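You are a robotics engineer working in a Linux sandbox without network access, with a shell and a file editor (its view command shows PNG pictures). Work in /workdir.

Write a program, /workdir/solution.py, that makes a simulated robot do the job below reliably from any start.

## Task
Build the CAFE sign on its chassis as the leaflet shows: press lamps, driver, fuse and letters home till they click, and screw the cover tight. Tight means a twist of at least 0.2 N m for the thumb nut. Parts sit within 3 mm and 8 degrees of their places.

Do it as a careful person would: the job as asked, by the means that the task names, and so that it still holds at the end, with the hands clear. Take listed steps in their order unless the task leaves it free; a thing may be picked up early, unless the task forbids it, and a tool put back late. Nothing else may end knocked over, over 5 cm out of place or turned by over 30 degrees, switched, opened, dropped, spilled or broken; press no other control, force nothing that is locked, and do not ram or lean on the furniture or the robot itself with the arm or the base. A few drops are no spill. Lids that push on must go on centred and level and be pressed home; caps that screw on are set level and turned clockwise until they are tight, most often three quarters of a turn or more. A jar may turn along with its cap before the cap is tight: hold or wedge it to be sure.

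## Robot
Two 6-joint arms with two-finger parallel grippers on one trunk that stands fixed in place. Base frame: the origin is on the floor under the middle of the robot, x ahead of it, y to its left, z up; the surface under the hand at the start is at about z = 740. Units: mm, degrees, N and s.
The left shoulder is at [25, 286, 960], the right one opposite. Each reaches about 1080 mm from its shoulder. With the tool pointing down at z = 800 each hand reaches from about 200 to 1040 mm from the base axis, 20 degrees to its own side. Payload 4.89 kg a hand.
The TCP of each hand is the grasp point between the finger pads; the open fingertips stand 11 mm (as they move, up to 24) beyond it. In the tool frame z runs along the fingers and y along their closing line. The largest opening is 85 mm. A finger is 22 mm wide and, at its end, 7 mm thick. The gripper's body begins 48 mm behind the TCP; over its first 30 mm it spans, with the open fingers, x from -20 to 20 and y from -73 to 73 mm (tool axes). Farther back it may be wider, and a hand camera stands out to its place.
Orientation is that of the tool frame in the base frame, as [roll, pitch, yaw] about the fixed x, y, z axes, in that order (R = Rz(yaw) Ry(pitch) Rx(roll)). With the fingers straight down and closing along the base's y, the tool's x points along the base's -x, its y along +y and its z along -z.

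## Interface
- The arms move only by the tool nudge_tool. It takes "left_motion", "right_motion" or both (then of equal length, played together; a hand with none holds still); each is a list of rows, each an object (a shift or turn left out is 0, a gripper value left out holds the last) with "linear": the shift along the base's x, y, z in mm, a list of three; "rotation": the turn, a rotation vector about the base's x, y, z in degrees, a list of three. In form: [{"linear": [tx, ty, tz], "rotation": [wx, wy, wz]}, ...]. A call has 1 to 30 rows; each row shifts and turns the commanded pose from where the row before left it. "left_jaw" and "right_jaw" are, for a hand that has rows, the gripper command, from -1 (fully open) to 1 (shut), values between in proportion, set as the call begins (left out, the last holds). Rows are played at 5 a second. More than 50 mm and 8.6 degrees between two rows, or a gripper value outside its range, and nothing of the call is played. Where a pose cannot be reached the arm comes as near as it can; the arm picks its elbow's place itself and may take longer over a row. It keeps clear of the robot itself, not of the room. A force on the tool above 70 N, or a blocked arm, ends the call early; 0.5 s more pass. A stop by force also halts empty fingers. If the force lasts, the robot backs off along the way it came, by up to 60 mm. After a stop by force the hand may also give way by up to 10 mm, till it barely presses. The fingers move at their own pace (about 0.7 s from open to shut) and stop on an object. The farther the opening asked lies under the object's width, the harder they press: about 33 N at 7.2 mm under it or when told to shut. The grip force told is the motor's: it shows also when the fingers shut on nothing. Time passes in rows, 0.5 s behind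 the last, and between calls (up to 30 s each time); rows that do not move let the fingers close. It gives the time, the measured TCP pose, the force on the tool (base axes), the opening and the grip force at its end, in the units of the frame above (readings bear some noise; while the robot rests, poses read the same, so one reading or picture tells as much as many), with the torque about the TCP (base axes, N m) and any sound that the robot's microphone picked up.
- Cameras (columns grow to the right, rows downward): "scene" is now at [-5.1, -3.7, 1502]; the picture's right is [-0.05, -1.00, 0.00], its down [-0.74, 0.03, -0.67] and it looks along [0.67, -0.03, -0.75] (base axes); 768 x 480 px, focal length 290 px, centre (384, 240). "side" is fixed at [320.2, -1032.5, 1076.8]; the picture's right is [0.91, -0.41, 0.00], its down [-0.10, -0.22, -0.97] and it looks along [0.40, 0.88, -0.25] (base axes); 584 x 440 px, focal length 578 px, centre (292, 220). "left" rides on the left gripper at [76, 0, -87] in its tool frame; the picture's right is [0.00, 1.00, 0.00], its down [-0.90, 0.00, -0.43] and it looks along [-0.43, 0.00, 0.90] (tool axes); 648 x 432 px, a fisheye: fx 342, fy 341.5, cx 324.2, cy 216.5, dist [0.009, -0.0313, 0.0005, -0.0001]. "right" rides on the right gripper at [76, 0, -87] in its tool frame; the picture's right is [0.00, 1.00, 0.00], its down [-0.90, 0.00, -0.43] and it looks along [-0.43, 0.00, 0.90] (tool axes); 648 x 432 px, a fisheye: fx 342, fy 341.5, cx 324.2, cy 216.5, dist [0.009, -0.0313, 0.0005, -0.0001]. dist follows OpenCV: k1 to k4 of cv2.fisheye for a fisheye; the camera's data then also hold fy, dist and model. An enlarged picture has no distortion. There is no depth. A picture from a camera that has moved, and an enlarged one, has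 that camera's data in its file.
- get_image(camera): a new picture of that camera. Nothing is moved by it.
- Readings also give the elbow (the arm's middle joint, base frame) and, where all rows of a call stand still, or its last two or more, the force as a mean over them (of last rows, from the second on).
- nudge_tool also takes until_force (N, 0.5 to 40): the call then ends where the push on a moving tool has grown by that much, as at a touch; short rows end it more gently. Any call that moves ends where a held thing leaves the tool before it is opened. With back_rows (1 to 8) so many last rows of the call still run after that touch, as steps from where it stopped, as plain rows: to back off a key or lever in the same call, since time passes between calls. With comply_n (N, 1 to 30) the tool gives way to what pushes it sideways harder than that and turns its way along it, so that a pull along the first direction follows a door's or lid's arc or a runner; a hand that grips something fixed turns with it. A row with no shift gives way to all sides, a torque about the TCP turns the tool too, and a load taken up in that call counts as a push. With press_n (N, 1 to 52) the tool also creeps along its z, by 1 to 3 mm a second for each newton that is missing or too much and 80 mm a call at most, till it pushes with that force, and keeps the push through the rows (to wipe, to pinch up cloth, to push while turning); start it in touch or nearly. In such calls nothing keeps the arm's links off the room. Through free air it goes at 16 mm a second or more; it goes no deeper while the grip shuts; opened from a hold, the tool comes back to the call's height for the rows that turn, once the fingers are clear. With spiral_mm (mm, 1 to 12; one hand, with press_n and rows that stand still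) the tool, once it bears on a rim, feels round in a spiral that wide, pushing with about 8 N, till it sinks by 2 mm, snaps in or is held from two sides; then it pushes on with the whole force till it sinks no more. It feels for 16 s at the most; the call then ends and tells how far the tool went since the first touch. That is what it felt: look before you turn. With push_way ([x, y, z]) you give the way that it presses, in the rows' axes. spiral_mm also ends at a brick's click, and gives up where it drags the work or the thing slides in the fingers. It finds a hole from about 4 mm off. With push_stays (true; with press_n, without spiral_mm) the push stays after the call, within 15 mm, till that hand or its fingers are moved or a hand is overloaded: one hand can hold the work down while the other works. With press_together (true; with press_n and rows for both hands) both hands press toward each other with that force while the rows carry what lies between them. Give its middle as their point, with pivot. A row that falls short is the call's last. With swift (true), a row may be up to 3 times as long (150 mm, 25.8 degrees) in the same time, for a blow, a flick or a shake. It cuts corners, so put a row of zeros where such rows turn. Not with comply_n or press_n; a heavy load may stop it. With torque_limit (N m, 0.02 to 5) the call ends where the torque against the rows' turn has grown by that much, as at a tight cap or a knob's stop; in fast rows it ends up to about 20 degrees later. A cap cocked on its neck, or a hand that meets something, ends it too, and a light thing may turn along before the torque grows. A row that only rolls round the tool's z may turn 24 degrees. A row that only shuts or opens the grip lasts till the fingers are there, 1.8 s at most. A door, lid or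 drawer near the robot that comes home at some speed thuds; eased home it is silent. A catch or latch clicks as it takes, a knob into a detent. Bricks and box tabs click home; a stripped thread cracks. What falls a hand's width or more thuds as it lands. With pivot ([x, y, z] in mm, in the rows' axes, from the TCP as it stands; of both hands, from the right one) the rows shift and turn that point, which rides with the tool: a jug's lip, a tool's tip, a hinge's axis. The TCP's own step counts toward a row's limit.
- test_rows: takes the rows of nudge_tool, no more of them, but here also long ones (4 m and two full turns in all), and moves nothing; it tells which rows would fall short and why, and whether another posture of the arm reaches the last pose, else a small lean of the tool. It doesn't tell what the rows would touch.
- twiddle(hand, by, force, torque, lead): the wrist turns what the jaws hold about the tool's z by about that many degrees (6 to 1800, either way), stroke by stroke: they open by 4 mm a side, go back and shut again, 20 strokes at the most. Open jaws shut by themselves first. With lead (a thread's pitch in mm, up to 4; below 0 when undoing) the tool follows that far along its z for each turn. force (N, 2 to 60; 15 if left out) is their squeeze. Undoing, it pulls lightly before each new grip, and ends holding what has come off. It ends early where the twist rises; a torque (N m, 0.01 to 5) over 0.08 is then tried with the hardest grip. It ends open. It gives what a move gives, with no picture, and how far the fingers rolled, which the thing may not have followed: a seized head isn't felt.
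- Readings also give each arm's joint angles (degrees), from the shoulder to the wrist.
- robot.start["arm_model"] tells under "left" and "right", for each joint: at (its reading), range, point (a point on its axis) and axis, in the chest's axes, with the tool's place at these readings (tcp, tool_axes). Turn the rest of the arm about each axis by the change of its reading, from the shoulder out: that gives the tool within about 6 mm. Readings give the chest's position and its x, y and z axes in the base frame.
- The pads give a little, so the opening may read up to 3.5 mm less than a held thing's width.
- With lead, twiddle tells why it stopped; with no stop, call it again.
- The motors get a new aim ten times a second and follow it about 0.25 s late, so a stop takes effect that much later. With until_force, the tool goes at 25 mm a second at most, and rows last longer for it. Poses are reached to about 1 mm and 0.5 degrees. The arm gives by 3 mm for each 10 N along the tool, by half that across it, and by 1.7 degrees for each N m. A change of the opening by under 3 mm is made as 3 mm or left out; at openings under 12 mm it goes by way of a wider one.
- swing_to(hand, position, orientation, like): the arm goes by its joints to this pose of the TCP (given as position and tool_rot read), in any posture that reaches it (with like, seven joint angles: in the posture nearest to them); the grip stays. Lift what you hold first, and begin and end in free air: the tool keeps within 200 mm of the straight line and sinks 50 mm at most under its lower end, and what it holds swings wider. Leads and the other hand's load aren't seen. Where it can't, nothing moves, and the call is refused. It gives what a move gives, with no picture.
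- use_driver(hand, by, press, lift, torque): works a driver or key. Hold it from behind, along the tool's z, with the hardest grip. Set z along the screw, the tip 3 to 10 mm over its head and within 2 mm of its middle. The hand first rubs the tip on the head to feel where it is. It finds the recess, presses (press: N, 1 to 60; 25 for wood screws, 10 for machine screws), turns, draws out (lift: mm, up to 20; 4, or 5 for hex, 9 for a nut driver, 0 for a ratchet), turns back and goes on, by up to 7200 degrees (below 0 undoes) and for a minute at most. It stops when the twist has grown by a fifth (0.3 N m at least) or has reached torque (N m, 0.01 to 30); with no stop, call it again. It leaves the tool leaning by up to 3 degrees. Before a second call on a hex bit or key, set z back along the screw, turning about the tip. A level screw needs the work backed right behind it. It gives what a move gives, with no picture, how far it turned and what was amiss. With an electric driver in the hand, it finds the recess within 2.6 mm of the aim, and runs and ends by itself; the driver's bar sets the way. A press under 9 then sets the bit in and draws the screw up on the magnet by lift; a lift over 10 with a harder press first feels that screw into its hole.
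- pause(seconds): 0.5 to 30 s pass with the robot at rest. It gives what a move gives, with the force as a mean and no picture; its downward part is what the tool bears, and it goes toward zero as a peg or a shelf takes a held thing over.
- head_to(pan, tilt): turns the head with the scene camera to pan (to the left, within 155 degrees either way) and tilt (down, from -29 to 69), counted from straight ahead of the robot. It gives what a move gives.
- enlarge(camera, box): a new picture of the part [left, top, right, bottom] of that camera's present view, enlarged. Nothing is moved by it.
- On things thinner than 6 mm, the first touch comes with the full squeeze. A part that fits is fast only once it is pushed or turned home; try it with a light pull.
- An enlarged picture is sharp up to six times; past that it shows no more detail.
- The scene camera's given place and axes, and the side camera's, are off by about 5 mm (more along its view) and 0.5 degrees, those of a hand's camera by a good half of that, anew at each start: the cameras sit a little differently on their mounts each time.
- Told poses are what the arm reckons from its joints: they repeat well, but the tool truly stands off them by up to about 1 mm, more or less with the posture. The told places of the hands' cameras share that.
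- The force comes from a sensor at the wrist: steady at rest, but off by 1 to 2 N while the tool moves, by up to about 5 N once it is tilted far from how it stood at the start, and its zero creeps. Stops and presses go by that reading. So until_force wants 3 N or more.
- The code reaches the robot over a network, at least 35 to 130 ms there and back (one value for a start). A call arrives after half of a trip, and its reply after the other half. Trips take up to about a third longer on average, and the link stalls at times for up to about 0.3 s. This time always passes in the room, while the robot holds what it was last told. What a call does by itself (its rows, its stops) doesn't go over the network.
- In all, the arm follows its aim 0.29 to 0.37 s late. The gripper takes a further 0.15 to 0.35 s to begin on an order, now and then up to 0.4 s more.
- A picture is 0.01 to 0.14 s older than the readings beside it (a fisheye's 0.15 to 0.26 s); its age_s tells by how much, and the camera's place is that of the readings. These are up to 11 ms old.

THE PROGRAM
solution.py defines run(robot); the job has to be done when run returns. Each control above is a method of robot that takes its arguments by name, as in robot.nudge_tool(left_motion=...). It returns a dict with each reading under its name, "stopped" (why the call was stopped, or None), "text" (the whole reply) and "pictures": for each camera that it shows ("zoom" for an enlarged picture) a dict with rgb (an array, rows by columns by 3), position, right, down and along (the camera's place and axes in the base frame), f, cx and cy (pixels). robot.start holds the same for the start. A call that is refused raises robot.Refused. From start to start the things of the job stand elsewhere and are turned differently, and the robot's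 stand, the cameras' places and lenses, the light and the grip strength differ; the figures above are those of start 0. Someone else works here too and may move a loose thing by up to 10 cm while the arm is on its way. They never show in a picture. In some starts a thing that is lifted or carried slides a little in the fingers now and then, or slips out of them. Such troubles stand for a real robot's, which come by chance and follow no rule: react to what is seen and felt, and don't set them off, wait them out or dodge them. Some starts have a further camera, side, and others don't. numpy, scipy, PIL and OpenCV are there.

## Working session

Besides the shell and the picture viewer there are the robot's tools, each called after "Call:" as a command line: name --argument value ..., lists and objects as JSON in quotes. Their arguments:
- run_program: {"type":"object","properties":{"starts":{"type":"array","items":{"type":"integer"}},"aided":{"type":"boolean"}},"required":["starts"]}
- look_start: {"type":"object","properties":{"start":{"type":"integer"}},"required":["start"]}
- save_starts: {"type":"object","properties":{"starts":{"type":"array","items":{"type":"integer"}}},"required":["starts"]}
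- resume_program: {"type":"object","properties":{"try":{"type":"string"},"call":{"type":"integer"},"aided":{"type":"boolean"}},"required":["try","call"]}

Start 0 reads:
clock: 0.0
left_position: [622.5, 136.7, 1018.4]
left_tool_rot: [180.0, 0.0, 180.0]
left_ft_force: [0.0, 0.0, 0.0]
left_ft_torque: [0.0, 0.0, 0.0]
left_gripper_width: 85.1
left_gripper_force: 0.1
left_joint angles: [14.5, 18.8, 0.0, 86.3, 105.1, 90.0, 14.5]
left_elbow: [191.2, 379.2, 1362.1]
right_position: [507.9, -419.6, 991.3]
right_tool_rot: [180.0, 0.0, -180.0]
right_ft_force: [0.0, 0.0, 0.0]
right_ft_torque: [0.0, 0.0, 0.0]
right_gripper_width: 85.1
right_gripper_force: 0.0
right_joint angles: [-17.4, -4.7, 0.0, 117.2, 112.5, 90.0, -17.4]
right_elbow: [29.0, -403.0, 1384.0]
chest position: [-0.1, 0.3, 959.9]
chest axes: [[1.0, 0.0004, 0.0], [-0.0004, 1.0, 0.0], [0.0, 0.0, 1.0]]
head pan, tilt: [-2.7, 48.2]
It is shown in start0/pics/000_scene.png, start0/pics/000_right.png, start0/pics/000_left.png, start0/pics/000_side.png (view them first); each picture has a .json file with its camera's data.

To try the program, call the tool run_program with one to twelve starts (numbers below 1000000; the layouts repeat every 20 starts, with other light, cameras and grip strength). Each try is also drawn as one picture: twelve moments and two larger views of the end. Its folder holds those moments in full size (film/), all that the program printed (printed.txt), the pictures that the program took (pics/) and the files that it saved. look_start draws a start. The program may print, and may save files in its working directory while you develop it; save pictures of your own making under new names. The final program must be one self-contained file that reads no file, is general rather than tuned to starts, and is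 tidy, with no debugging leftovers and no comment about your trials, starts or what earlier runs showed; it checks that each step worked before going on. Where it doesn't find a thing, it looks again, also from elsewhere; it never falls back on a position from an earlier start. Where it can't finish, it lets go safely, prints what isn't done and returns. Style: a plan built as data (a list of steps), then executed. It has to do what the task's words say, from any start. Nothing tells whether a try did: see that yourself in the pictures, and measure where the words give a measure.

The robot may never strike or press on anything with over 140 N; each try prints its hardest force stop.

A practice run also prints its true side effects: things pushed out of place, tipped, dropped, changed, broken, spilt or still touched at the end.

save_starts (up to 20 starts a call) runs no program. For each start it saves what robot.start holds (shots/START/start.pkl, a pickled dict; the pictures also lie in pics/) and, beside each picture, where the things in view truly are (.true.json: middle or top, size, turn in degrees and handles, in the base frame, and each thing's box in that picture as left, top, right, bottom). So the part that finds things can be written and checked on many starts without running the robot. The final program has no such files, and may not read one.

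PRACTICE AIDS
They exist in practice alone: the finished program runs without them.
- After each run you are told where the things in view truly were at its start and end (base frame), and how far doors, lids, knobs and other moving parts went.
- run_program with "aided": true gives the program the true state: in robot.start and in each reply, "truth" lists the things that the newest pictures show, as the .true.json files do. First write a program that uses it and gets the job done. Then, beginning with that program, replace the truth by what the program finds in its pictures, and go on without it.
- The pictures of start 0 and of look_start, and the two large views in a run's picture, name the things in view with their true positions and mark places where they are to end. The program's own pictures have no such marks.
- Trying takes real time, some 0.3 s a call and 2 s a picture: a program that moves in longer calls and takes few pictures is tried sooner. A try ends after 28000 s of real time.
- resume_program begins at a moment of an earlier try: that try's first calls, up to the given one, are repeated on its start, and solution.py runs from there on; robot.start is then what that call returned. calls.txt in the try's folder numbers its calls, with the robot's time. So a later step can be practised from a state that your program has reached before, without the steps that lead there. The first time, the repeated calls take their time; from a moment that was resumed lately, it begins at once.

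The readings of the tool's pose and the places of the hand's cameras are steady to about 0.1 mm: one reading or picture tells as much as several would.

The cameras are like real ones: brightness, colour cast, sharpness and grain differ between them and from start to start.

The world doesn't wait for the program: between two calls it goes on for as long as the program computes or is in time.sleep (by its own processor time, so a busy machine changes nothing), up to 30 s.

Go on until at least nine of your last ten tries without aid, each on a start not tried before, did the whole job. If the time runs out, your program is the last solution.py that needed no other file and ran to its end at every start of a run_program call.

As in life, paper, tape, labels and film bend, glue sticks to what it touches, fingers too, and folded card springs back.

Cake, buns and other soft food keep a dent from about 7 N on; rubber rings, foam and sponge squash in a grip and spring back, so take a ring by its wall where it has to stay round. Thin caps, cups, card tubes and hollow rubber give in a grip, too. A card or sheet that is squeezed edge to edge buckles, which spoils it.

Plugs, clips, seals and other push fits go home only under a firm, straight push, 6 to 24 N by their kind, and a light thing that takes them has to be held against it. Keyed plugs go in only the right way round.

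```bash
cd /workdir; ls -laR . | head -60; nproc; free -g; python3 -c "import cv2, numpy, scipy; print(cv2.__version__, numpy.__version__, scipy.__version__)"
```

```text
.:
total 16
drwxr-xr-x  4 agent agent 4096 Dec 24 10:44 .
drwxr-xr-x 22 root  root  4096 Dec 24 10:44 ..
drwxr-xr-x  2 agent agent 4096 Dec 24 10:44 pics
drwxr-xr-x  3 agent agent 4096 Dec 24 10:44 start0

./pics:
total 8
drwxr-xr-x 2 agent agent 4096 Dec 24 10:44 .
drwxr-xr-x 4 agent agent 4096 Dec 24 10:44 ..

./start0:
total 12
drwxr-xr-x 3 agent agent 4096 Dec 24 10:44 .
drwxr-xr-x 4 agent agent 4096 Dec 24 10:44 ..
drwxr-xr-x 2 agent agent 4096 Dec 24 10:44 pics

./start0/pics:
total 1756
drwxr-xr-x 2 agent agent   4096 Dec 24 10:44 .
drwxr-xr-x 3 agent agent   4096 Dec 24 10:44 ..
-rw-r--r-- 1 agent agent    269 Jan  1  1970 000_left.json
-rw-r--r-- 1 agent agent 418706 Jan  1  1970 000_left.png
-rw-r--r-- 1 agent agent    271 Jan  1  1970 000_right.json
-rw-r--r-- 1 agent agent 429234 Jan  1  1970 000_right.png
-rw-r--r-- 1 agent agent    194 Jan  1  1970 000_scene.json
-rw-r--r-- 1 agent agent 519020 Jan  1  1970 000_scene.png
-rw-r--r-- 1 agent agent    198 Jan  1  1970 000_side.json
-rw-r--r-- 1 agent agent 398383 Jan  1  1970 000_side.png
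2
               total        used        free      shared  buff/cache   available
Mem:               3           0           3           0           0           3
Swap:              0           0           0
4.12.0 2.3.5 1.16.1
```

View /workdir/start0/pics/000_scene.png

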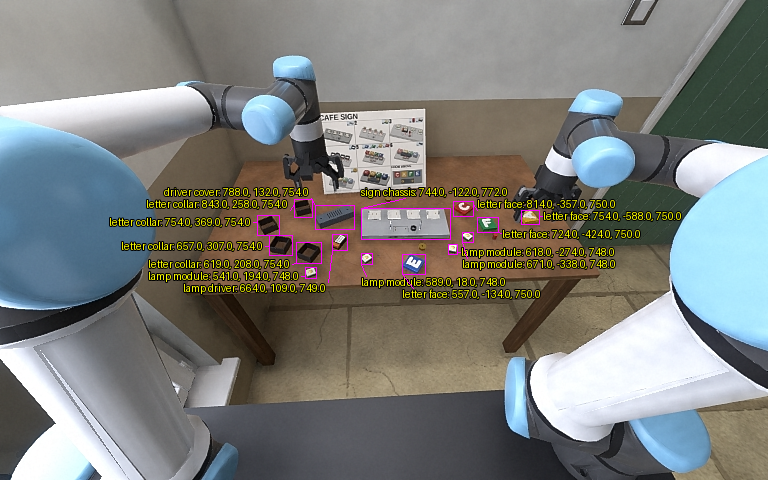

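View /workdir/start0/pics/000_right.png

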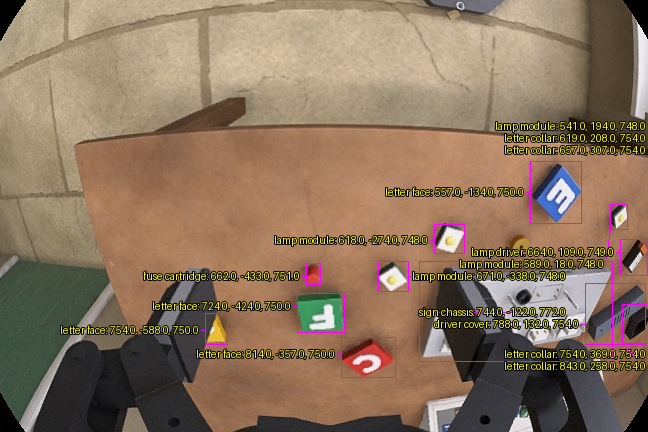

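View /workdir/start0/pics/000_left.png

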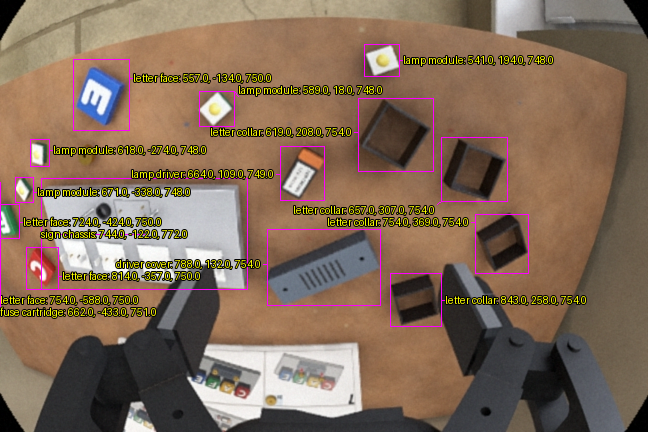

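View /workdir/start0/pics/000_side.png

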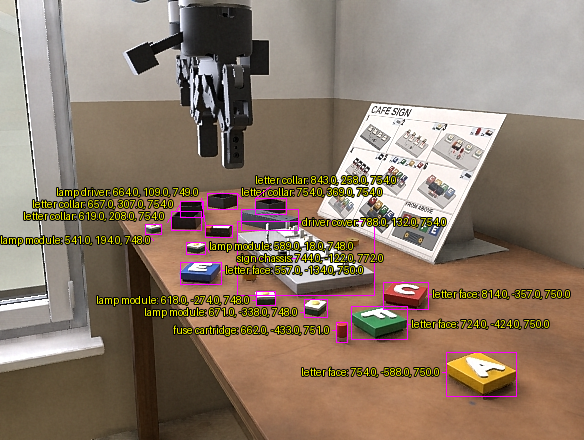

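Call:
save_starts --starts '[0,1,2,3,4,5,6,7,8,9,10,11,12,13,14,15,16,17,18,19]'

```text
shots/0: start.pkl, pics/000_scene.true.json, pics/000_right.true.json, pics/000_left.true.json, pics/000_side.true.json
shots/1: start.pkl, pics/000_scene.true.json, pics/000_right.true.json, pics/000_left.true.json, pics/000_side.true.json
shots/2: start.pkl, pics/000_scene.true.json, pics/000_right.true.json, pics/000_left.true.json, pics/000_side.true.json
shots/3: start.pkl, pics/000_scene.true.json, pics/000_right.true.json, pics/000_left.true.json, pics/000_side.true.json
shots/4: start.pkl, pics/000_scene.true.json, pics/000_right.true.json, pics/000_left.true.json, pics/000_side.true.json
shots/5: start.pkl, pics/000_scene.true.json, pics/000_right.true.json, pics/000_left.true.json, pics/000_side.true.json
shots/6: start.pkl, pics/000_scene.true.json, pics/000_right.true.json, pics/000_left.true.json, pics/000_side.true.json
shots/7: start.pkl, pics/000_scene.true.json, pics/000_right.true.json, pics/000_left.true.json, pics/000_side.true.json
shots/8: start.pkl, pics/000_scene.true.json, pics/000_right.true.json, pics/000_left.true.json, pics/000_side.true.json
shots/9: start.pkl, pics/000_scene.true.json, pics/000_right.true.json, pics/000_left.true.json, pics/000_side.true.json
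shots/10: start.pkl, pics/000_scene.true.json, pics/000_right.true.json, pics/000_left.true.json, pics/000_side.true.json
shots/11: start.pkl, pics/000_scene.true.json, pics/000_right.true.json, pics/000_left.true.json, pics/000_side.true.json
shots/12: start.pkl, pics/000_scene.true.json, pics/000_right.true.json, pics/000_left.true.json, pics/000_side.true.json
shots/13: start.pkl, pics/000_scene.true.json, pics/000_right.true.json, pics/000_left.true.json, pics/000_side.true.json
shots/14: start.pkl, pics/000_scene.true.json, pics/000_right.true.json, pics/000_left.true.json, pics/000_side.true.json
shots/15: start.pkl, pics/000_scene.true.json, pics/000_right.true.json, pics/000_left.true.json, pics/000_side.true.json
shots/16: start.pkl, pics/000_scene.true.json, pics/000_right.true.json, pics/000_left.true.json, pics/000_side.true.json
shots/17: start.pkl, pics/000_scene.true.json, pics/000_right.true.json, pics/000_left.true.json, pics/000_side.true.json
shots/18: start.pkl, pics/000_scene.true.json, pics/000_right.true.json, pics/000_left.true.json, pics/000_side.true.json
shots/19: start.pkl, pics/000_scene.true.json, pics/000_right.true.json, pics/000_left.true.json, pics/000_side.true.json
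```

```bash
cd /workdir; cat start0/pics/*.json; ls -R shots | head -40; cat shots/0/pics/*scene*.true.json
```

```text
{"position": [546.9, 136.4, 1104.7], "right": [-0.0008, 1.0, 0.0005], "down": [0.9033, 0.0005, 0.4289], "along": [0.4289, 0.0009, -0.9033], "f": 342.0, "cx": 324.2, "cy": 216.5, "fy": 341.5, "dist": [0.009, -0.0313, 0.0005, -0.0001], "model": "fisheye", "age_s": 0.199}{"position": [430.9, -418.9, 1078.2], "right": [-0.0008, 1.0, -0.0001], "down": [0.9032, 0.0008, 0.4291], "along": [0.4291, 0.0002, -0.9032], "f": 342.0, "cx": 324.2, "cy": 216.5, "fy": 341.5, "dist": [0.009, -0.0313, 0.0005, -0.0001], "model": "fisheye", "age_s": 0.188}{"position": [-5.1, -3.7, 1502.0], "right": [-0.0464, -0.9989, 0.0], "down": [-0.7443, 0.0345, -0.667], "along": [0.6663, -0.0309, -0.7451], "f": 290.4, "cx": 384.0, "cy": 240.0, "age_s": 0.019}{"position": [320.2, -1032.5, 1076.8], "right": [0.9124, -0.4093, 0.0], "down": [-0.1007, -0.2246, -0.9692], "along": [0.3967, 0.8843, -0.2462], "f": 577.6, "cx": 292.0, "cy": 220.0, "age_s": 0.034}shots:
0
1
10
11
12
13
14
15
16
17
18
19
2
3
4
5
6
7
8
9

shots/0:
pics
start.pkl

shots/0/pics:
000_left.json
000_left.png
000_left.true.json
000_right.json
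000_right.png
000_right.true.json
000_scene.json
000_scene.png
000_scene.true.json
000_side.json
000_side.png
000_side.true.json

{"time_s": 0.0, "things": [{"name": "sign chassis", "centre": [744.0, -122.0, 772.0], "size": [310.0, 138.0, 64.0], "yaw": -92.0, "tilt": 0, "foot_top_z": [740.0, 804.0], "box": [361, 208, 450, 239]}, {"name": "driver cover", "centre": [788.0, 132.0, 754.0], "size": [134.0, 44.0, 28.0], "yaw": -64.0, "tilt": 0, "foot_top_z": [740.0, 768.0], "box": [315, 205, 354, 229]}, {"name": "letter collar", "centre": [657.0, 307.0, 754.0], "size": [54.0, 54.0, 28.0], "yaw": -15.0, "tilt": 0, "foot_top_z": [740.0, 768.0], "box": [269, 235, 292, 255]}, {"name": "letter collar", "centre": [754.0, 369.0, 754.0], "size": [54.0, 54.0, 28.0], "yaw": -148.0, "tilt": 0, "foot_top_z": [740.0, 768.0], "box": [257, 215, 279, 235]}, {"name": "letter collar", "centre": [619.0, 208.0, 754.0], "size": [54.0, 54.0, 28.0], "yaw": -118.0, "tilt": 0, "foot_top_z": [740.0, 768.0], "box": [296, 242, 321, 263]}, {"name": "letter collar", "centre": [843.0, 258.0, 754.0], "size": [54.0, 54.0, 28.0], "yaw": 18.0, "tilt": 0, "foot_top_z": [740.0, 768.0], "box": [294, 199, 312, 217]}, {"name": "lamp module", "centre": [589.0, 18.0, 748.0], "size": [28.0, 24.0, 16.0], "yaw": 128.0, "tilt": 0, "foot_top_z": [740.0, 756.0], "box": [361, 253, 372, 264]}, {"name": "letter face", "centre": [814.0, -357.0, 750.0], "size": [54.0, 54.0, 20.0], "yaw": -50.0, "tilt": 0, "foot_top_z": [740.0, 760.0], "box": [453, 201, 473, 216]}, {"name": "lamp module", "centre": [618.0, -274.0, 748.0], "size": [28.0, 24.0, 16.0], "yaw": 163.0, "tilt": 0, "foot_top_z": [740.0, 756.0], "box": [448, 244, 457, 254]}, {"name": "letter face", "centre": [754.0, -588.0, 750.0], "size": [54.0, 54.0, 20.0], "yaw": 8.0,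 "tilt": 0, "foot_top_z": [740.0, 760.0], "box": [521, 210, 539, 224]}, {"name": "lamp module", "centre": [541.0, 194.0, 748.0], "size": [28.0, 24.0, 16.0], "yaw": 112.0, "tilt": 0, "foot_top_z": [740.0, 756.0], "box": [305, 267, 316, 278]}, {"name": "letter face", "centre": [724.0, -424.0, 750.0], "size": [54.0, 54.0, 20.0], "yaw": -84.0, "tilt": 0, "foot_top_z": [740.0, 760.0], "box": [477, 217, 498, 232]}, {"name": "lamp module", "centre": [671.0, -338.0, 748.0], "size": [28.0, 24.0, 16.0], "yaw": 38.0, "tilt": 0, "foot_top_z": [740.0, 756.0], "box": [462, 232, 473, 242]}, {"name": "letter face", "centre": [557.0, -134.0, 750.0], "size": [54.0, 54.0, 20.0], "yaw": -34.0, "tilt": 0, "foot_top_z": [740.0, 760.0], "box": [402, 254, 425, 274]}, {"name": "lamp driver", "centre": [664.0, 109.0, 749.0], "size": [52.0, 26.0, 19.0], "yaw": -31.0, "tilt": 0, "foot_top_z": [740.0, 759.0], "box": [332, 234, 347, 250]}, {"name": "fuse cartridge", "centre": [662.0, -433.0, 751.0], "size": [14.0, 14.0, 23.0], "yaw": 66.0, "tilt": 0, "foot_top_z": [740.0, 763.0]}]}
```

```bash
cd /workdir; python3 -c "
import pickle
s=pickle.load(open('shots/0/start.pkl','rb'))
for k,v in s.items():
    if k=='pictures':
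        for c,p in v.items(): print(c,{a:(b if a!='rgb' else b.shape) for a,b in p.items()})
    else: print(k,':',v)
"
python3 - <<'E'
import json,glob
for i in range(20):
    things={}
    for c in ['scene','left','right','side']:
        try: t=json.load(open(f'/workdir/shots/{i}/pics/000_{c}.true.json'))
        except: continue
        for x in t['things']: things[(x['name'],tuple(x['centre']))]=x
    print(i)
    print('  '+'; '.join(f"{k[0].split()[-1]} {int(k[1][0])},{int(k[1][1])},{int(k[1][2])} y{int(v['yaw'])}"+(f" t{v['tilt']}" if v['tilt'] else '') for k,v in sorted(things.items())))
    print('  ',set((k[0],tuple(v['size'])) for k,v in things.items()) if i<3 else '')
E
```

```text
stopped : None
text : clock: 0.0
left_position: [622.5, 136.7, 1018.4]
left_tool_rot: [180.0, 0.0, 180.0]
left_ft_force: [0.0, 0.0, 0.0]
left_ft_torque: [0.0, 0.0, 0.0]
left_gripper_width: 85.1
left_gripper_force: 0.1
left_joint angles: [14.5, 18.8, 0.0, 86.3, 105.1, 90.0, 14.5]
left_elbow: [191.2, 379.2, 1362.1]
right_position: [507.9, -419.6, 991.3]
right_tool_rot: [180.0, 0.0, -180.0]
right_ft_force: [0.0, 0.0, 0.0]
right_ft_torque: [0.0, 0.0, 0.0]
right_gripper_width: 85.1
right_gripper_force: 0.0
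right_joint angles: [-17.4, -4.7, 0.0, 117.2, 112.5, 90.0, -17.4]
right_elbow: [29.0, -403.0, 1384.0]
chest position: [-0.1, 0.3, 959.9]
chest axes: [[1.0, 0.0004, 0.0], [-0.0004, 1.0, 0.0], [0.0, 0.0, 1.0]]
head pan, tilt: [-2.7, 48.2]
clock : 0.0
left_position : [622.5, 136.7, 1018.4]
left_tool_rot : [180.0, 0.0, 180.0]
left_ft_force : [0.0, 0.0, 0.0]
left_ft_torque : [0.0, 0.0, 0.0]
left_gripper_width : 85.1
left_gripper_force : 0.1
left_joint angles : [14.5, 18.8, 0.0, 86.3, 105.1, 90.0, 14.5]
left_elbow : [191.2, 379.2, 1362.1]
right_position : [507.9, -419.6, 991.3]
right_tool_rot : [180.0, 0.0, -180.0]
right_ft_force : [0.0, 0.0, 0.0]
right_ft_torque : [0.0, 0.0, 0.0]
right_gripper_width : 85.1
right_gripper_force : 0.0
right_joint angles : [-17.4, -4.7, 0.0, 117.2, 112.5, 90.0, -17.4]
right_elbow : [29.0, -403.0, 1384.0]
chest position : [-0.1, 0.3, 959.9]
chest axes : [[1.0, 0.0004, 0.0], [-0.0004, 1.0, 0.0], [0.0, 0.0, 1.0]]
head pan, tilt : [-2.7, 48.2]
scene {'position': array([  -5.1,   -3.7, 1502. ]), 'right': array([-0.0464, -0.9989,  0.    ]), 'down': array([-0.7443,  0.0345, -0.667 ]), 'along': array([ 0.6663, -0.0309, -0.7451]), 'f': 290.4, 'cx': 384.0, 'cy': 240.0, 'age_s': 0.019, 'rgb': (480, 768, 3)}
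right {'position': array([ 430.9, -418.9, 1078.2]), 'right': array([-8.e-04,  1.e+00, -1.e-04]), 'down': array([9.032e-01, 8.000e-04, 4.291e-01]), 'along': array([ 4.291e-01,  2.000e-04, -9.032e-01]), 'f': 342.0, 'cx': 324.2, 'cy': 216.5, 'fy': 341.5, 'dist': array([ 0.009 , -0.0313,  0.0005, -0.0001]), 'model': 'fisheye', 'age_s': 0.188, 'rgb': (432, 648, 3)}
left {'position': array([ 546.9,  136.4, 1104.7]), 'right': array([-8.e-04,  1.e+00,  5.e-04]), 'down': array([9.033e-01, 5.000e-04, 4.289e-01]), 'along': array([ 4.289e-01,  9.000e-04, -9.033e-01]), 'f': 342.0, 'cx': 324.2, 'cy': 216.5, 'fy': 341.5, 'dist': array([ 0.009 , -0.0313,  0.0005, -0.0001]), 'model': 'fisheye', 'age_s': 0.199, 'rgb': (432, 648, 3)}
side {'position': array([  320.2, -1032.5,  1076.8]), 'right': array([ 0.9124, -0.4093,  0.    ]), 'down': array([-0.1007, -0.2246, -0.9692]), 'along': array([ 0.3967,  0.8843, -0.2462]), 'f': 577.6, 'cx': 292.0, 'cy': 220.0, 'age_s': 0.034, 'rgb': (440, 584, 3)}
arm_model : {'left': {'at': [14.48, 18.8, 0.0, 86.26, 105.06, 90.03, 14.48], 'range': [[-170.0, 170.0], [-95.0, 112.0], [0.0, 0.0], [2.0, 164.0], [-66.0, 273.0], [-170.0, 170.0], [-175.0, 175.0]], 'point': [[60.0, 420.0, 0.0], [25.5, 286.4, 0.0], [25.5, 286.4, 0.0], [190.9, 379.0, 402.3], [557.4, 284.3, 300.4], [525.6, 161.3, 300.4], [622.4, 136.4, 200.4]], 'axis': [[0.0, 0.0, -1.0], [0.2501, 0.9682, 0.0], [0.0, 0.0, 0.0], [0.2501, 0.9682, 0.0], [-0.2501, -0.9682, 0.0], [0.9682, -0.2501, 0.0], [-0.0001, -0.0005, 1.0]], 'slides': [False, False, False, False, False, False, False], 'tcp': [622.4, 136.4, 58.4], 'tool_axes': [[-1.0, 0.0001, -0.0001], [0.0001, 1.0, 0.0005], [0.0001, 0.0005, -1.0]]}, 'right': {'at': [-17.39, -4.71, 0.0, 117.23, 112.53, 90.0, -17.4], 'range': [[-170.0, 170.0], [-95.0, 112.0],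 [0.0, 0.0], [2.0, 164.0], [-66.0, 273.0], [-170.0, 170.0], [-175.0, 175.0]], 'point': [[60.0, -420.0, 0.0], [101.2, -288.3, 0.0], [101.2, -288.3, 0.0], [28.8, -402.9, 423.6], [374.4, -511.1, 273.4], [412.3, -389.9, 273.4], [507.8, -419.8, 173.4]], 'axis': [[0.0, 0.0, 1.0], [0.2988, 0.9543, 0.0], [0.0, 0.0, 0.0], [0.2988, 0.9543, 0.0], [-0.2988, -0.9543, 0.0], [-0.9543, 0.2988, -0.0001], [0.0001, -0.0001, -1.0]], 'slides': [False, False, False, False, False, False, False], 'tcp': [507.8, -419.8, 31.4], 'tool_axes': [[-1.0, -0.0002, -0.0001], [-0.0002, 1.0, -0.0001], [0.0001, -0.0001, -1.0]]}}
0
  cover 788,132,754 y-64; cartridge 662,-433,751 y66; driver 664,109,749 y-31; module 541,194,748 y112; module 589,18,748 y128; module 618,-274,748 y163; module 671,-338,748 y38; collar 619,208,754 y-118; collar 657,307,754 y-15; collar 754,369,754 y-148; collar 843,258,754 y18; face 557,-134,750 y-34; face 724,-424,750 y-84; face 754,-588,750 y8; face 814,-357,750 y-50; chassis 744,-122,772 y-92
   {('letter collar', (54.0, 54.0, 28.0)), ('driver cover', (134.0, 44.0, 28.0)), ('lamp module', (28.0, 24.0, 16.0)), ('sign chassis', (310.0, 138.0, 64.0)), ('lamp driver', (52.0, 26.0, 19.0)), ('fuse cartridge', (14.0, 14.0, 23.0)), ('letter face', (54.0, 54.0, 20.0))}
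1
  cover 675,303,754 y110; cartridge 597,-364,751 y25; driver 676,-356,749 y-107; module 584,47,748 y-75; module 590,-125,748 y6; module 650,-87,748 y88; module 766,181,748 y72; collar 767,424,754 y-107; collar 771,258,754 y-74; collar 904,284,754 y-142; collar 921,170,754 y-157; face 611,-195,750 y-42; face 663,-462,750 y128; face 778,-296,750 y21; face 890,-415,750 y-114; chassis 824,-50,772 y116
   {('letter collar', (54.0, 54.0, 28.0)), ('driver cover', (134.0, 44.0, 28.0)), ('lamp module', (28.0, 24.0, 16.0)), ('sign chassis', (310.0, 138.0, 64.0)), ('lamp driver', (52.0, 26.0, 19.0)), ('fuse cartridge', (14.0, 14.0, 23.0)), ('letter face', (54.0, 54.0, 20.0))}
2
  cover 825,221,754 y-87; cartridge 666,-35,751 y-112; driver 631,-113,749 y-28; module 617,-39,748 y-26; module 657,-347,748 y11; module 678,144,748 y73; module 680,67,748 y105; collar 638,288,754 y19; collar 748,193,754 y-174; collar 928,129,754 y22; collar 1028,192,754 y6; face 734,-381,750 y-15; face 849,-379,750 y111; face 927,-114,750 y-130; face 969,-377,750 y180; chassis 788,-105,772 y-90
   {('letter collar', (54.0, 54.0, 28.0)), ('driver cover', (134.0, 44.0, 28.0)), ('lamp module', (28.0, 24.0, 16.0)), ('sign chassis', (310.0, 138.0, 64.0)), ('lamp driver', (52.0, 26.0, 19.0)), ('fuse cartridge', (14.0, 14.0, 23.0)), ('letter face', (54.0, 54.0, 20.0))}
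3
  cover 641,285,754 y-32; cartridge 769,-467,751 y-177; driver 564,120,749 y41; module 622,377,748 y-61; module 654,199,748 y-156; module 664,3,748 y163; module 691,133,748 y94; collar 763,211,754 y-92; collar 790,403,754 y44; collar 850,255,754 y52; collar 982,198,754 y-146; face 595,-259,750 y1; face 665,-140,750 y180; face 769,-357,750 y-73; face 829,-248,750 y-138; chassis 816,1,772 y-84
   
4
  cover 605,487,754 y83; cartridge 637,-18,751 y140; driver 660,298,749 y-24; module 538,394,748 y-112; module 574,85,748 y96; module 618,28,748 y-86; module 677,560,748 y112; collar 631,227,754 y75; collar 691,446,754 y13; collar 808,378,754 y14; collar 895,463,754 y-73; face 607,-267,750 y-46; face 728,-177,750 y-26; face 824,-336,750 y174; face 847,-211,750 y-23; chassis 777,89,772 y-81
   
5
  cover 952,319,754 y-94; cartridge 540,-146,751 y-92; driver 783,-306,749 y-87; module 597,-72,748 y-150; module 635,-11,748 y-120; module 642,-150,748 y49; module 867,-61,748 y103; collar 563,200,754 y174; collar 651,324,754 y-103; collar 680,213,754 y-55; collar 748,403,754 y-21; face 614,92,750 y91; face 710,-298,750 y8; face 870,-132,750 y-36; face 1001,-308,750 y-145; chassis 745,0,772 y-90
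   
6
  cover 622,363,754 y87; cartridge 972,-376,751 y41; driver 702,-240,749 y129; module 687,-25,748 y-46; module 712,300,748 y30; module 738,118,748 y-169; module 748,-38,748 y77; collar 654,95,754 y89; collar 659,190,754 y-108; collar 763,431,754 y71; collar 934,514,754 y-78; face 712,-161,750 y85; face 741,-323,750 y90; face 892,-328,750 y-38; face 987,-241,750 y85; chassis 880,15,772 y-82
   
7
  cover 583,296,754 y-81; cartridge 849,-323,751 y179; driver 741,-154,749 y86; module 560,-222,748 y-26; module 569,60,748 y-14; module 598,156,748 y-138; module 702,-253,748 y-47; collar 669,407,754 y8; collar 731,322,754 y-87; collar 792,414,754 y-95; collar 909,340,754 y-95; face 556,-29,750 y56; face 638,-172,750 y-173; face 759,-400,750 y-8; face 784,-242,750 y141; chassis 782,71,772 y-52
   
8
  cover 593,224,754 y-128; cartridge 539,-534,751 y109; driver 785,-314,749 y-169; module 566,-71,748 y-96; module 583,4,748 y-3; module 662,-304,748 y127; module 883,-141,748 y27; collar 746,170,754 y-2; collar 751,256,754 y49; collar 856,210,754 y46; collar 862,11,754 y-89; face 592,-437,750 y81; face 610,-187,750 y40; face 679,-426,750 y-97; face 813,-539,750 y40; chassis 748,-66,772 y-91
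   
9
  cover 743,484,754 y-18; cartridge 777,-177,751 y-38; driver 735,79,749 y123; module 589,195,748 y101; module 681,56,748 y-96; module 735,247,748 y-167; module 766,363,748 y111; collar 596,296,754 y160; collar 687,172,754 y66; collar 894,368,754 y161; collar 1012,442,754 y-104; face 613,-78,750 y113; face 713,-140,750 y154; face 718,-14,750 y11; face 872,-156,750 y-7; chassis 881,128,772 y77
   
10
  cover 699,565,754 y154; cartridge 620,-38,751 y-179; driver 602,-263,749 y-14; module 591,-76,748 y-82; module 693,299,748 y-85; module 795,464,748 y-75; module 819,531,748 y-60; collar 593,357,754 y-34; collar 767,354,754 y-16; collar 871,412,754 y-74; collar 891,262,754 y-53; face 588,27,750 y81; face 743,-244,750 y-165; face 919,83,750 y80; face 935,-207,750 y4; chassis 745,100,772 y-90
   
11
  cover 564,104,754 y-123; cartridge 620,-303,751 y-45; driver 615,-88,749 y94; module 524,-13,748 y-162; module 551,-129,748 y118; module 670,232,748 y-19; module 743,-219,748 y-134; collar 652,444,754 y123; collar 750,263,754 y39; collar 855,312,754 y151; collar 871,216,754 y103; face 645,-190,750 y-69; face 689,-341,750 y98; face 842,-318,750 y113; face 875,-71,750 y-85; chassis 747,23,772 y-91
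   
12
  cover 578,143,754 y-100; cartridge 869,-331,751 y28; driver 634,-202,749 y160; module 540,-119,748 y131; module 597,321,748 y-144; module 604,-110,748 y154; module 949,174,748 y-150; collar 621,-16,754 y-32; collar 725,359,754 y-55; collar 768,196,754 y163; collar 899,57,754 y87; face 560,-481,750 y13; face 660,-346,750 y96; face 710,-441,750 y-144; face 751,-284,750 y-74; chassis 763,-28,772 y-89
   
13
  cover 587,506,754 y92; cartridge 829,-361,751 y177; driver 590,-349,749 y159; module 546,-158,748 y-106; module 606,300,748 y-86; module 660,358,748 y-147; module 688,285,748 y-163; collar 743,482,754 y123; collar 825,334,754 y-157; collar 898,521,754 y53; collar 945,371,754 y-95; face 640,-168,750 y-57; face 712,-317,750 y-25; face 751,-209,750 y127; face 868,-233,750 y46; chassis 706,79,772 y-72
   
14
  cover 679,484,754 y-162; cartridge 925,-278,751 y38; driver 828,-172,749 y-93; module 609,177,748 y157; module 635,-48,748 y24; module 738,-289,748 y118; module 957,60,748 y131; collar 634,23,754 y-96; collar 784,302,754 y-52; collar 876,270,754 y94; collar 876,391,754 y-130; face 688,-225,750 y4; face 712,-391,750 y-46; face 939,-65,750 y165; face 961,-178,750 y145; chassis 795,50,772 y-90
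   
15
  cover 656,167,754 y93; cartridge 908,-414,751 y156; driver 543,34,749 y-160; module 549,86,748 y-90; module 554,-168,748 y30; module 564,227,748 y82; module 655,-155,748 y-180; collar 631,6,754 y-147; collar 642,384,754 y133; collar 764,222,754 y-144; collar 773,378,754 y-153; face 548,-328,750 y-154; face 631,-334,750 y90; face 740,-350,750 y153; face 855,-315,750 y-120; chassis 800,-51,772 y-84
   
16
  cover 600,380,754 y90; cartridge 607,40,751 y-62; driver 548,-169,749 y58; module 523,222,748 y46; module 614,-114,748 y178; module 627,-159,748 y22; module 855,131,748 y91; collar 604,133,754 y-96; collar 685,241,754 y-177; collar 792,387,754 y45; collar 862,269,754 y-73; face 652,-316,750 y18; face 717,-449,750 y169; face 788,-232,750 y29; face 870,-129,750 y-130; chassis 741,-1,772 y-91
   
17
  cover 581,341,754 y-54; cartridge 783,-253,751 y31; driver 555,-341,749 y-109; module 544,43,748 y151; module 591,187,748 y160; module 608,43,748 y68; module 864,-45,748 y-164; collar 760,315,754 y93; collar 773,206,754 y-65; collar 781,431,754 y-139; collar 993,307,754 y167; face 585,-143,750 y105; face 635,-499,750 y147; face 734,-377,750 y-59; face 860,-262,750 y99; chassis 738,-35,772 y-98
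   
18
  cover 634,19,754 y90; cartridge 614,-256,751 y-142; driver 682,-507,749 y158; module 608,240,748 y-85; module 642,180,748 y-179; module 922,-245,748 y0; module 950,-104,748 y47; collar 738,180,754 y-124; collar 780,365,754 y48; collar 811,71,754 y-150; collar 901,112,754 y44; face 582,-445,750 y103; face 603,-181,750 y-141; face 931,-178,750 y154; face 963,-377,750 y105; chassis 768,-148,772 y84
   
19
  cover 635,312,754 y-160; cartridge 591,-122,751 y-24; driver 717,-348,749 y85; module 541,-326,748 y77; module 541,-122,748 y-10; module 803,257,748 y2; module 879,-89,748 y65; collar 543,39,754 y-73; collar 629,108,754 y93; collar 723,139,754 y-1; collar 874,70,754 y-155; face 632,-442,750 y-164; face 870,-360,750 y-11; face 881,-178,750 y81; face 886,-458,750 y73; chassis 719,-122,772 y-100
   
```

```bash
cd /workdir; mkdir -p v; python3 - <<'E'
from PIL import Image
import pickle
ims=[]
for i in range(20):
    s=pickle.load(open(f'shots/{i}/start.pkl','rb'))
    p=s['pictures']['scene']
    print(i,s['head pan, tilt'],p['position'],p['f'],p['rgb'].shape,list(s['pictures']),s['left_position'],s['right_position'],s['left_tool_rot'],s['right_tool_rot'],s['pictures']['left']['f'],s['pictures']['left']['dist'])
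    ims.append(Image.fromarray(p['rgb']).crop((170,70,620,330)))
for k in range(2):
    W=Image.new('RGB',(450*3,260*4))
    for j,im in enumerate(ims[k*10:k*10+10]): W.paste(im,((j%3)*450,(j//3)*260))
    W.save(f'v/all{k}.png')
E
```

```text
0 [-2.7, 48.2] [  -5.1   -3.7 1502. ] 290.4 (480, 768, 3) ['scene', 'right', 'left', 'side'] [622.5, 136.7, 1018.4] [507.9, -419.6, 991.3] [180.0, 0.0, 180.0] [180.0, 0.0, -180.0] 342.0 [ 0.009  -0.0313  0.0005 -0.0001]
1 [-3.8, 45.8] [  -3.    -5.5 1505.4] 392.4 (480, 768, 3) ['scene', 'right', 'left', 'side'] [615.1, 289.5, 1089.6] [677.5, -265.8, 1025.6] [180.0, 0.0, -180.0] [179.9, 0.1, -179.9] 342.0 [ 0.009  -0.0313  0.0005 -0.0001]
2 [-7.9, 46.1] [  -3.5  -11.5 1504.4] 356.7 (480, 768, 3) ['scene', 'right', 'left', 'side'] [551.8, 98.3, 1092.8] [654.6, -462.4, 1087.0] [-180.0, 0.0, 180.0] [180.0, 0.0, 180.0] 342.0 [ 0.009  -0.0313  0.0005 -0.0001]
3 [0.1, 45.8] [-2.8000e+00  1.0000e-01  1.5055e+03] 296.2 (480, 768, 3) ['scene', 'right', 'left', 'side'] [572.4, 274.6, 1028.8] [568.1, -220.6, 1039.1] [-180.0, 0.0, -180.0] [-180.0, 0.0, 180.0] 342.0 [ 0.009  -0.0313  0.0005 -0.0001]
4 [9.5, 46.9] [  -5.    13.6 1503.8] 383.0 (480, 768, 3) ['scene', 'right', 'left', 'side'] [696.5, 376.2, 1009.0] [538.7, -154.7, 1092.6] [-179.9, 0.0, -179.9] [-179.9, 0.0, -179.9] 342.0 [ 0.009  -0.0313  0.0005 -0.0001]
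5 [-3.9, 47.9] [  -4.9   -5.5 1502.4] 294.1 (480, 768, 3) ['scene', 'right', 'left', 'side'] [693.5, 307.0, 1004.0] [560.4, -285.0, 1025.2] [-180.0, 0.0, -180.0] [180.0, 0.0, -179.9] 342.0 [ 0.009  -0.0313  0.0005 -0.0001]
6 [1.8, 44.6] [  -1.9    2.6 1507. ] 373.4 (480, 768, 3) ['scene', 'right', 'left', 'side'] [534.4, 169.5, 1001.9] [660.2, -239.8, 1066.9] [-179.9, 0.0, 180.0] [180.0, 0.0, -179.9] 342.0 [ 0.009  -0.0313  0.0005 -0.0001]
7 [-1.1, 46.7] [-3.6000e+00 -1.5000e+00  1.5041e+03] 324.3 (480, 768, 3) ['scene', 'right', 'left', 'side'] [519.2, 213.3, 1009.0] [707.5, -362.5, 1041.1] [-180.0, 0.1, -179.9] [-179.8, 0.1, -180.0] 342.0 [ 0.009  -0.0313  0.0005 -0.0001]
8 [-13.4, 49.6] [  -8.5  -18.5 1499.9] 359.9 (480, 768, 3) ['scene', 'right', 'left', 'side'] [663.9, 194.0, 1035.7] [538.8, -368.8, 1051.3] [180.0, 0.0, 180.0] [-180.0, 0.1, 179.8] 342.0 [ 0.009  -0.0313  0.0005 -0.0001]
9 [3.6, 44.1] [  -1.7    5.4 1507.8] 324.2 (480, 768, 3) ['scene', 'right', 'left', 'side'] [597.2, 370.1, 1074.0] [538.7, -156.5, 1076.0] [179.9, 0.0, 180.0] [180.0, 0.0, 179.9] 342.0 [ 0.009  -0.0313  0.0005 -0.0001]
10 [8.1, 45.4] [  -3.3   11.7 1506. ] 360.9 (480, 768, 3) ['scene', 'right', 'left', 'side'] [616.0, 345.6, 1074.9] [538.8, -153.9, 1076.3] [180.0, 0.0, 180.0] [180.0, 0.0, -180.0] 342.0 [ 0.009  -0.0313  0.0005 -0.0001]
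11 [5.8, 48.5] [  -5.7    8.2 1501.5] 302.8 (480, 768, 3) ['scene', 'right', 'left', 'side'] [616.9, 376.6, 988.4] [678.1, -216.9, 1044.7] [180.0, 0.0, -180.0] [-180.0, 0.0, -179.7] 342.0 [ 0.009  -0.0313  0.0005 -0.0001]
12 [-6.3, 47.5] [  -4.9   -9.  1502.9] 390.5 (480, 768, 3) ['scene', 'right', 'left', 'side'] [556.5, 212.0, 1091.7] [532.7, -175.3, 989.3] [180.0, 0.0, -180.0] [180.0, 0.0, 180.0] 342.0 [ 0.009  -0.0313  0.0005 -0.0001]
13 [10.2, 47.5] [  -5.7   14.5 1503. ] 333.5 (480, 768, 3) ['scene', 'right', 'left', 'side'] [505.1, 503.8, 1048.0] [560.7, -7.2, 1067.9] [180.0, 0.0, 180.0] [-180.0, 0.1, -180.0] 342.0 [ 0.009  -0.0313  0.0005 -0.0001]
14 [2.9, 45.6] [  -2.8    4.2 1505.7] 347.2 (480, 768, 3) ['scene', 'right', 'left', 'side'] [641.1, 309.6, 1033.9] [706.1, -284.7, 986.6] [180.0, 0.1, -180.0] [179.9, 0.1, 179.6] 342.0 [ 0.009  -0.0313  0.0005 -0.0001]
15 [-2.6, 47.1] [  -4.1   -3.6 1503.5] 321.8 (480, 768, 3) ['scene', 'right', 'left', 'side'] [541.1, 146.3, 1082.4] [514.6, -303.3, 989.8] [-180.0, 0.0, -179.9] [-180.0, 0.0, 180.0] 342.0 [ 0.009  -0.0313  0.0005 -0.0001]
16 [-3.1, 48.1] [  -5.    -4.3 1502. ] 396.6 (480, 768, 3) ['scene', 'right', 'left', 'side'] [583.3, 242.6, 1037.4] [528.1, -188.0, 1029.1] [-180.0, 0.0, -180.0] [-180.0, 0.0, -180.0] 342.0 [ 0.009  -0.0313  0.0005 -0.0001]
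17 [-0.2, 46.2] [-3.2000e+00 -3.0000e-01  1.5048e+03] 325.8 (480, 768, 3) ['scene', 'right', 'left', 'side'] [523.8, 198.9, 1070.5] [598.9, -198.6, 1021.0] [180.0, 0.0, -179.9] [180.0, 0.0, 180.0] 342.0 [ 0.009  -0.0313  0.0005 -0.0001]
18 [-0.9, 45.9] [-3.0000e+00 -1.3000e+00  1.5052e+03] 315.2 (480, 768, 3) ['scene', 'right', 'left', 'side'] [536.6, 162.1, 1026.1] [612.9, -381.5, 1004.7] [180.0, 0.0, 180.0] [-180.0, 0.0, -180.0] 342.0 [ 0.009  -0.0313  0.0005 -0.0001]
19 [-0.5, 47.2] [-4.1000e+00 -7.0000e-01  1.5034e+03] 302.8 (480, 768, 3) ['scene', 'right', 'left', 'side'] [678.8, 248.6, 1042.1] [579.6, -362.3, 1092.2] [180.0, 0.0, 180.0] [-179.8, 0.0, -179.9] 342.0 [ 0.009  -0.0313  0.0005 -0.0001]
```

View /workdir/v/all0.png

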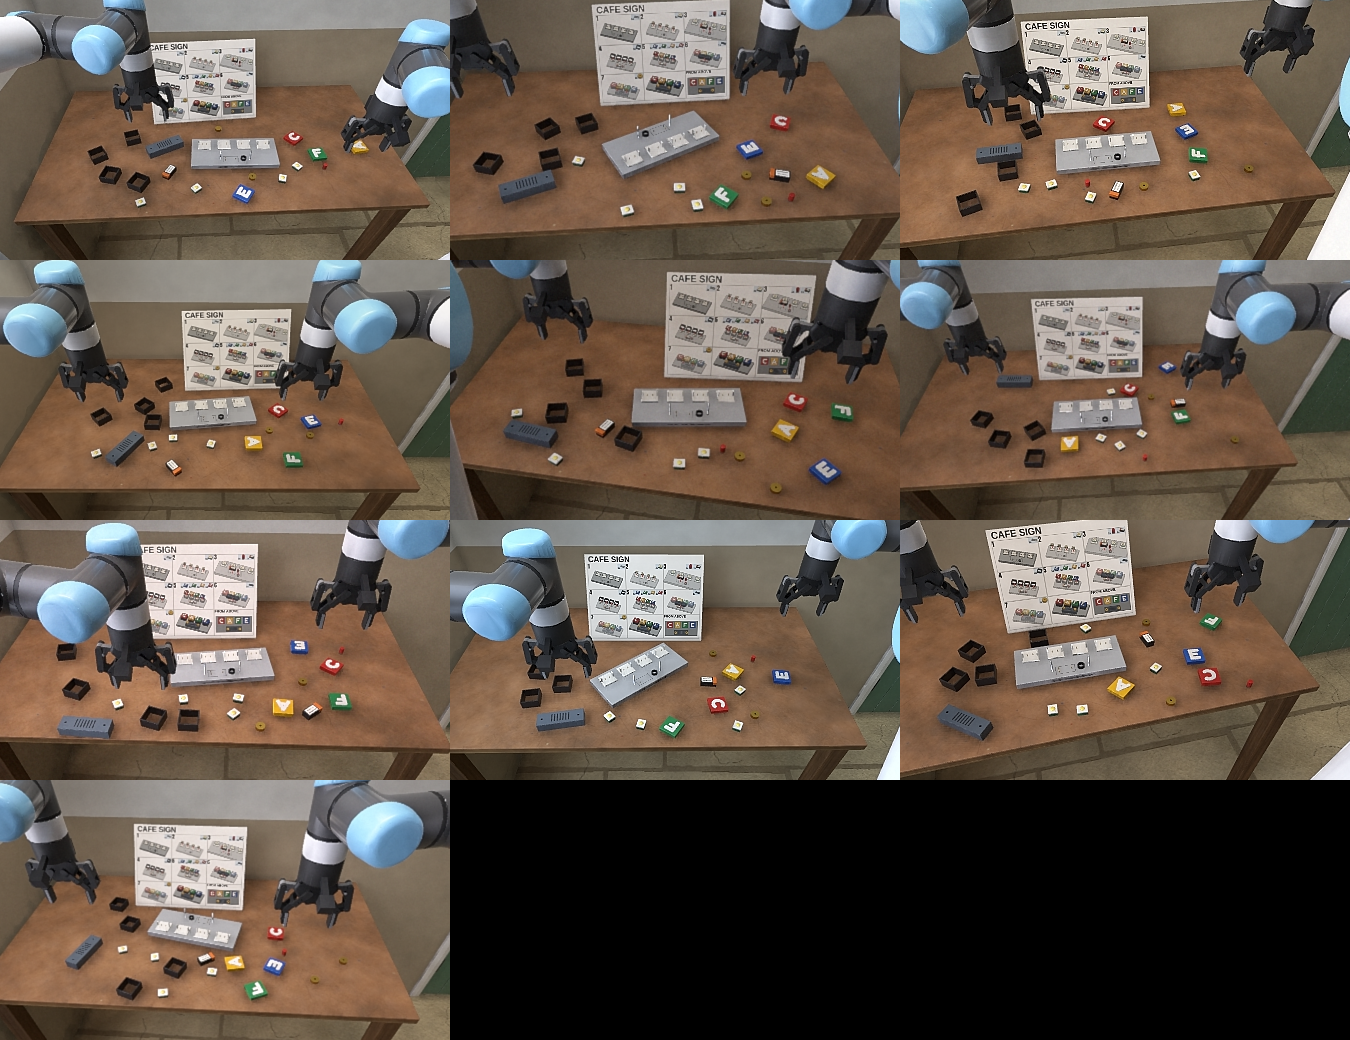

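View /workdir/v/all1.png

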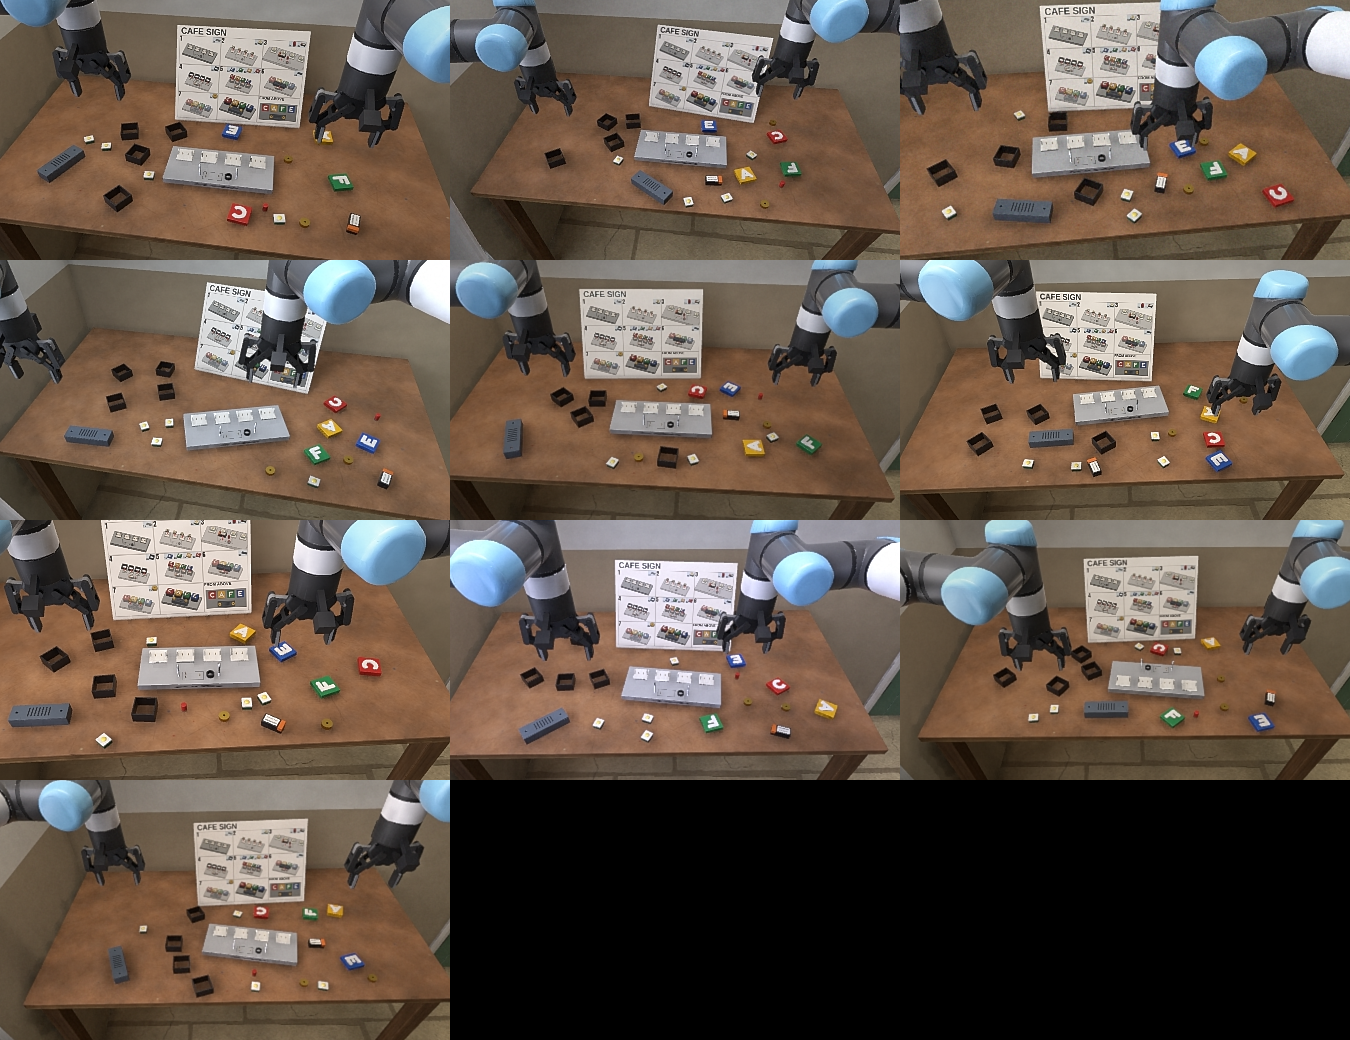

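```bash
cd /workdir; cat > solution.py <<'E'
import numpy as np
from PIL import Image
def run(robot):
    r=robot.enlarge(camera='scene',box=[300,20,500,190])
    print(r['text']); print({k:(v if k!='rgb' else v.shape) for k,v in r['pictures']['zoom'].items()})
    for i in range(3):
        for j in range(3):
            x=336+j*42; y=60+i*32
            r=robot.enlarge(camera='scene',box=[x-5,y-5,x+55,y+40])
    r=robot.enlarge(camera='scene',box=[310,170,460,270])
    r=robot.get_image(camera='left')
    print(r['text'], r.keys())
E
```

```text
(no output)
```

Call:
run_program --starts '[1]' --aided true

```text
start 1: the program ran to its end; ended at 2 s after 12 calls; force stops 0; side effects: none; picture: runs/002_start1/film.png
truly, at the start (base frame, mm): sign chassis middle [824.0, -50.0, 772.0], turned 116.0 degrees; driver cover middle [675.0, 303.0, 754.0], turned 110.0 degrees; letter collar middle [771.0, 258.0, 754.0], turned -74.0 degrees; letter collar middle [921.0, 170.0, 754.0], turned -157.0 degrees; letter collar middle [767.0, 424.0, 754.0], turned -107.0 degrees; letter collar middle [904.0, 284.0, 754.0], turned -142.0 degrees; lamp module middle [766.0, 181.0, 748.0], turned 72.0 degrees; letter face middle [890.0, -415.0, 750.0], turned -114.0 degrees; lamp module middle [584.0, 47.0, 748.0], turned -75.0 degrees; letter face middle [663.0, -462.0, 750.0], turned 128.0 degrees; lamp module middle [650.0, -87.0, 748.0], turned 88.0 degrees; letter face middle [611.0, -195.0, 750.0], turned -42.0 degrees; lamp module middle [590.0, -125.0, 748.0], turned 6.0 degrees; letter face middle [778.0, -296.0, 750.0], turned 21.0 degrees; lamp driver middle [676.0, -356.0, 749.0], turned -107.0 degrees; fuse cartridge middle [597.0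, -364.0, 751.0], turned 25.0 degrees
truly, at the end (base frame, mm): sign chassis middle [824.0, -50.0, 772.0], turned 116.0 degrees; driver cover middle [675.0, 303.0, 754.0], turned 110.0 degrees; letter collar middle [771.0, 258.0, 754.0], turned -74.0 degrees; letter collar middle [921.0, 170.0, 754.0], turned -157.0 degrees; letter collar middle [767.0, 424.0, 754.0], turned -107.0 degrees; letter collar middle [904.0, 284.0, 754.0], turned -142.0 degrees; lamp module middle [766.0, 181.0, 748.0], turned 72.0 degrees; letter face middle [890.0, -415.0, 750.0], turned -114.0 degrees; lamp module middle [584.0, 47.0, 748.0], turned -75.0 degrees; letter face middle [663.0, -462.0, 750.0], turned 128.0 degrees; lamp module middle [650.0, -87.0, 748.0], turned 88.0 degrees; letter face middle [611.0, -195.0, 750.0], turned -42.0 degrees; lamp module middle [590.0, -125.0, 748.0], turned 6.0 degrees; letter face middle [778.0, -296.0, 750.0], turned 21.0 degrees; lamp driver middle [676.0, -356.0, 749.0], turned -107.0 degrees; fuse cartridge middle [597.0, -364.0, 751.0], turned 25.0 degrees
2.82 times; it has an f, cx and cy of its own
{'position': array([  -3. ,   -5.5, 1505.4]), 'right': array([-0.0656, -0.9978,  0.    ]), 'down': array([-0.7151,  0.047 , -0.6975]), 'along': array([ 0.696 , -0.0458, -0.7166]), 'f': 1107.8, 'cx': 338.8, 'cy': 621.2, 'age_s': 0.024, 'rgb': (480, 768, 3)}
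taken dict_keys(['stopped', 'text', 'taken', 'truth', 'pictures'])
```

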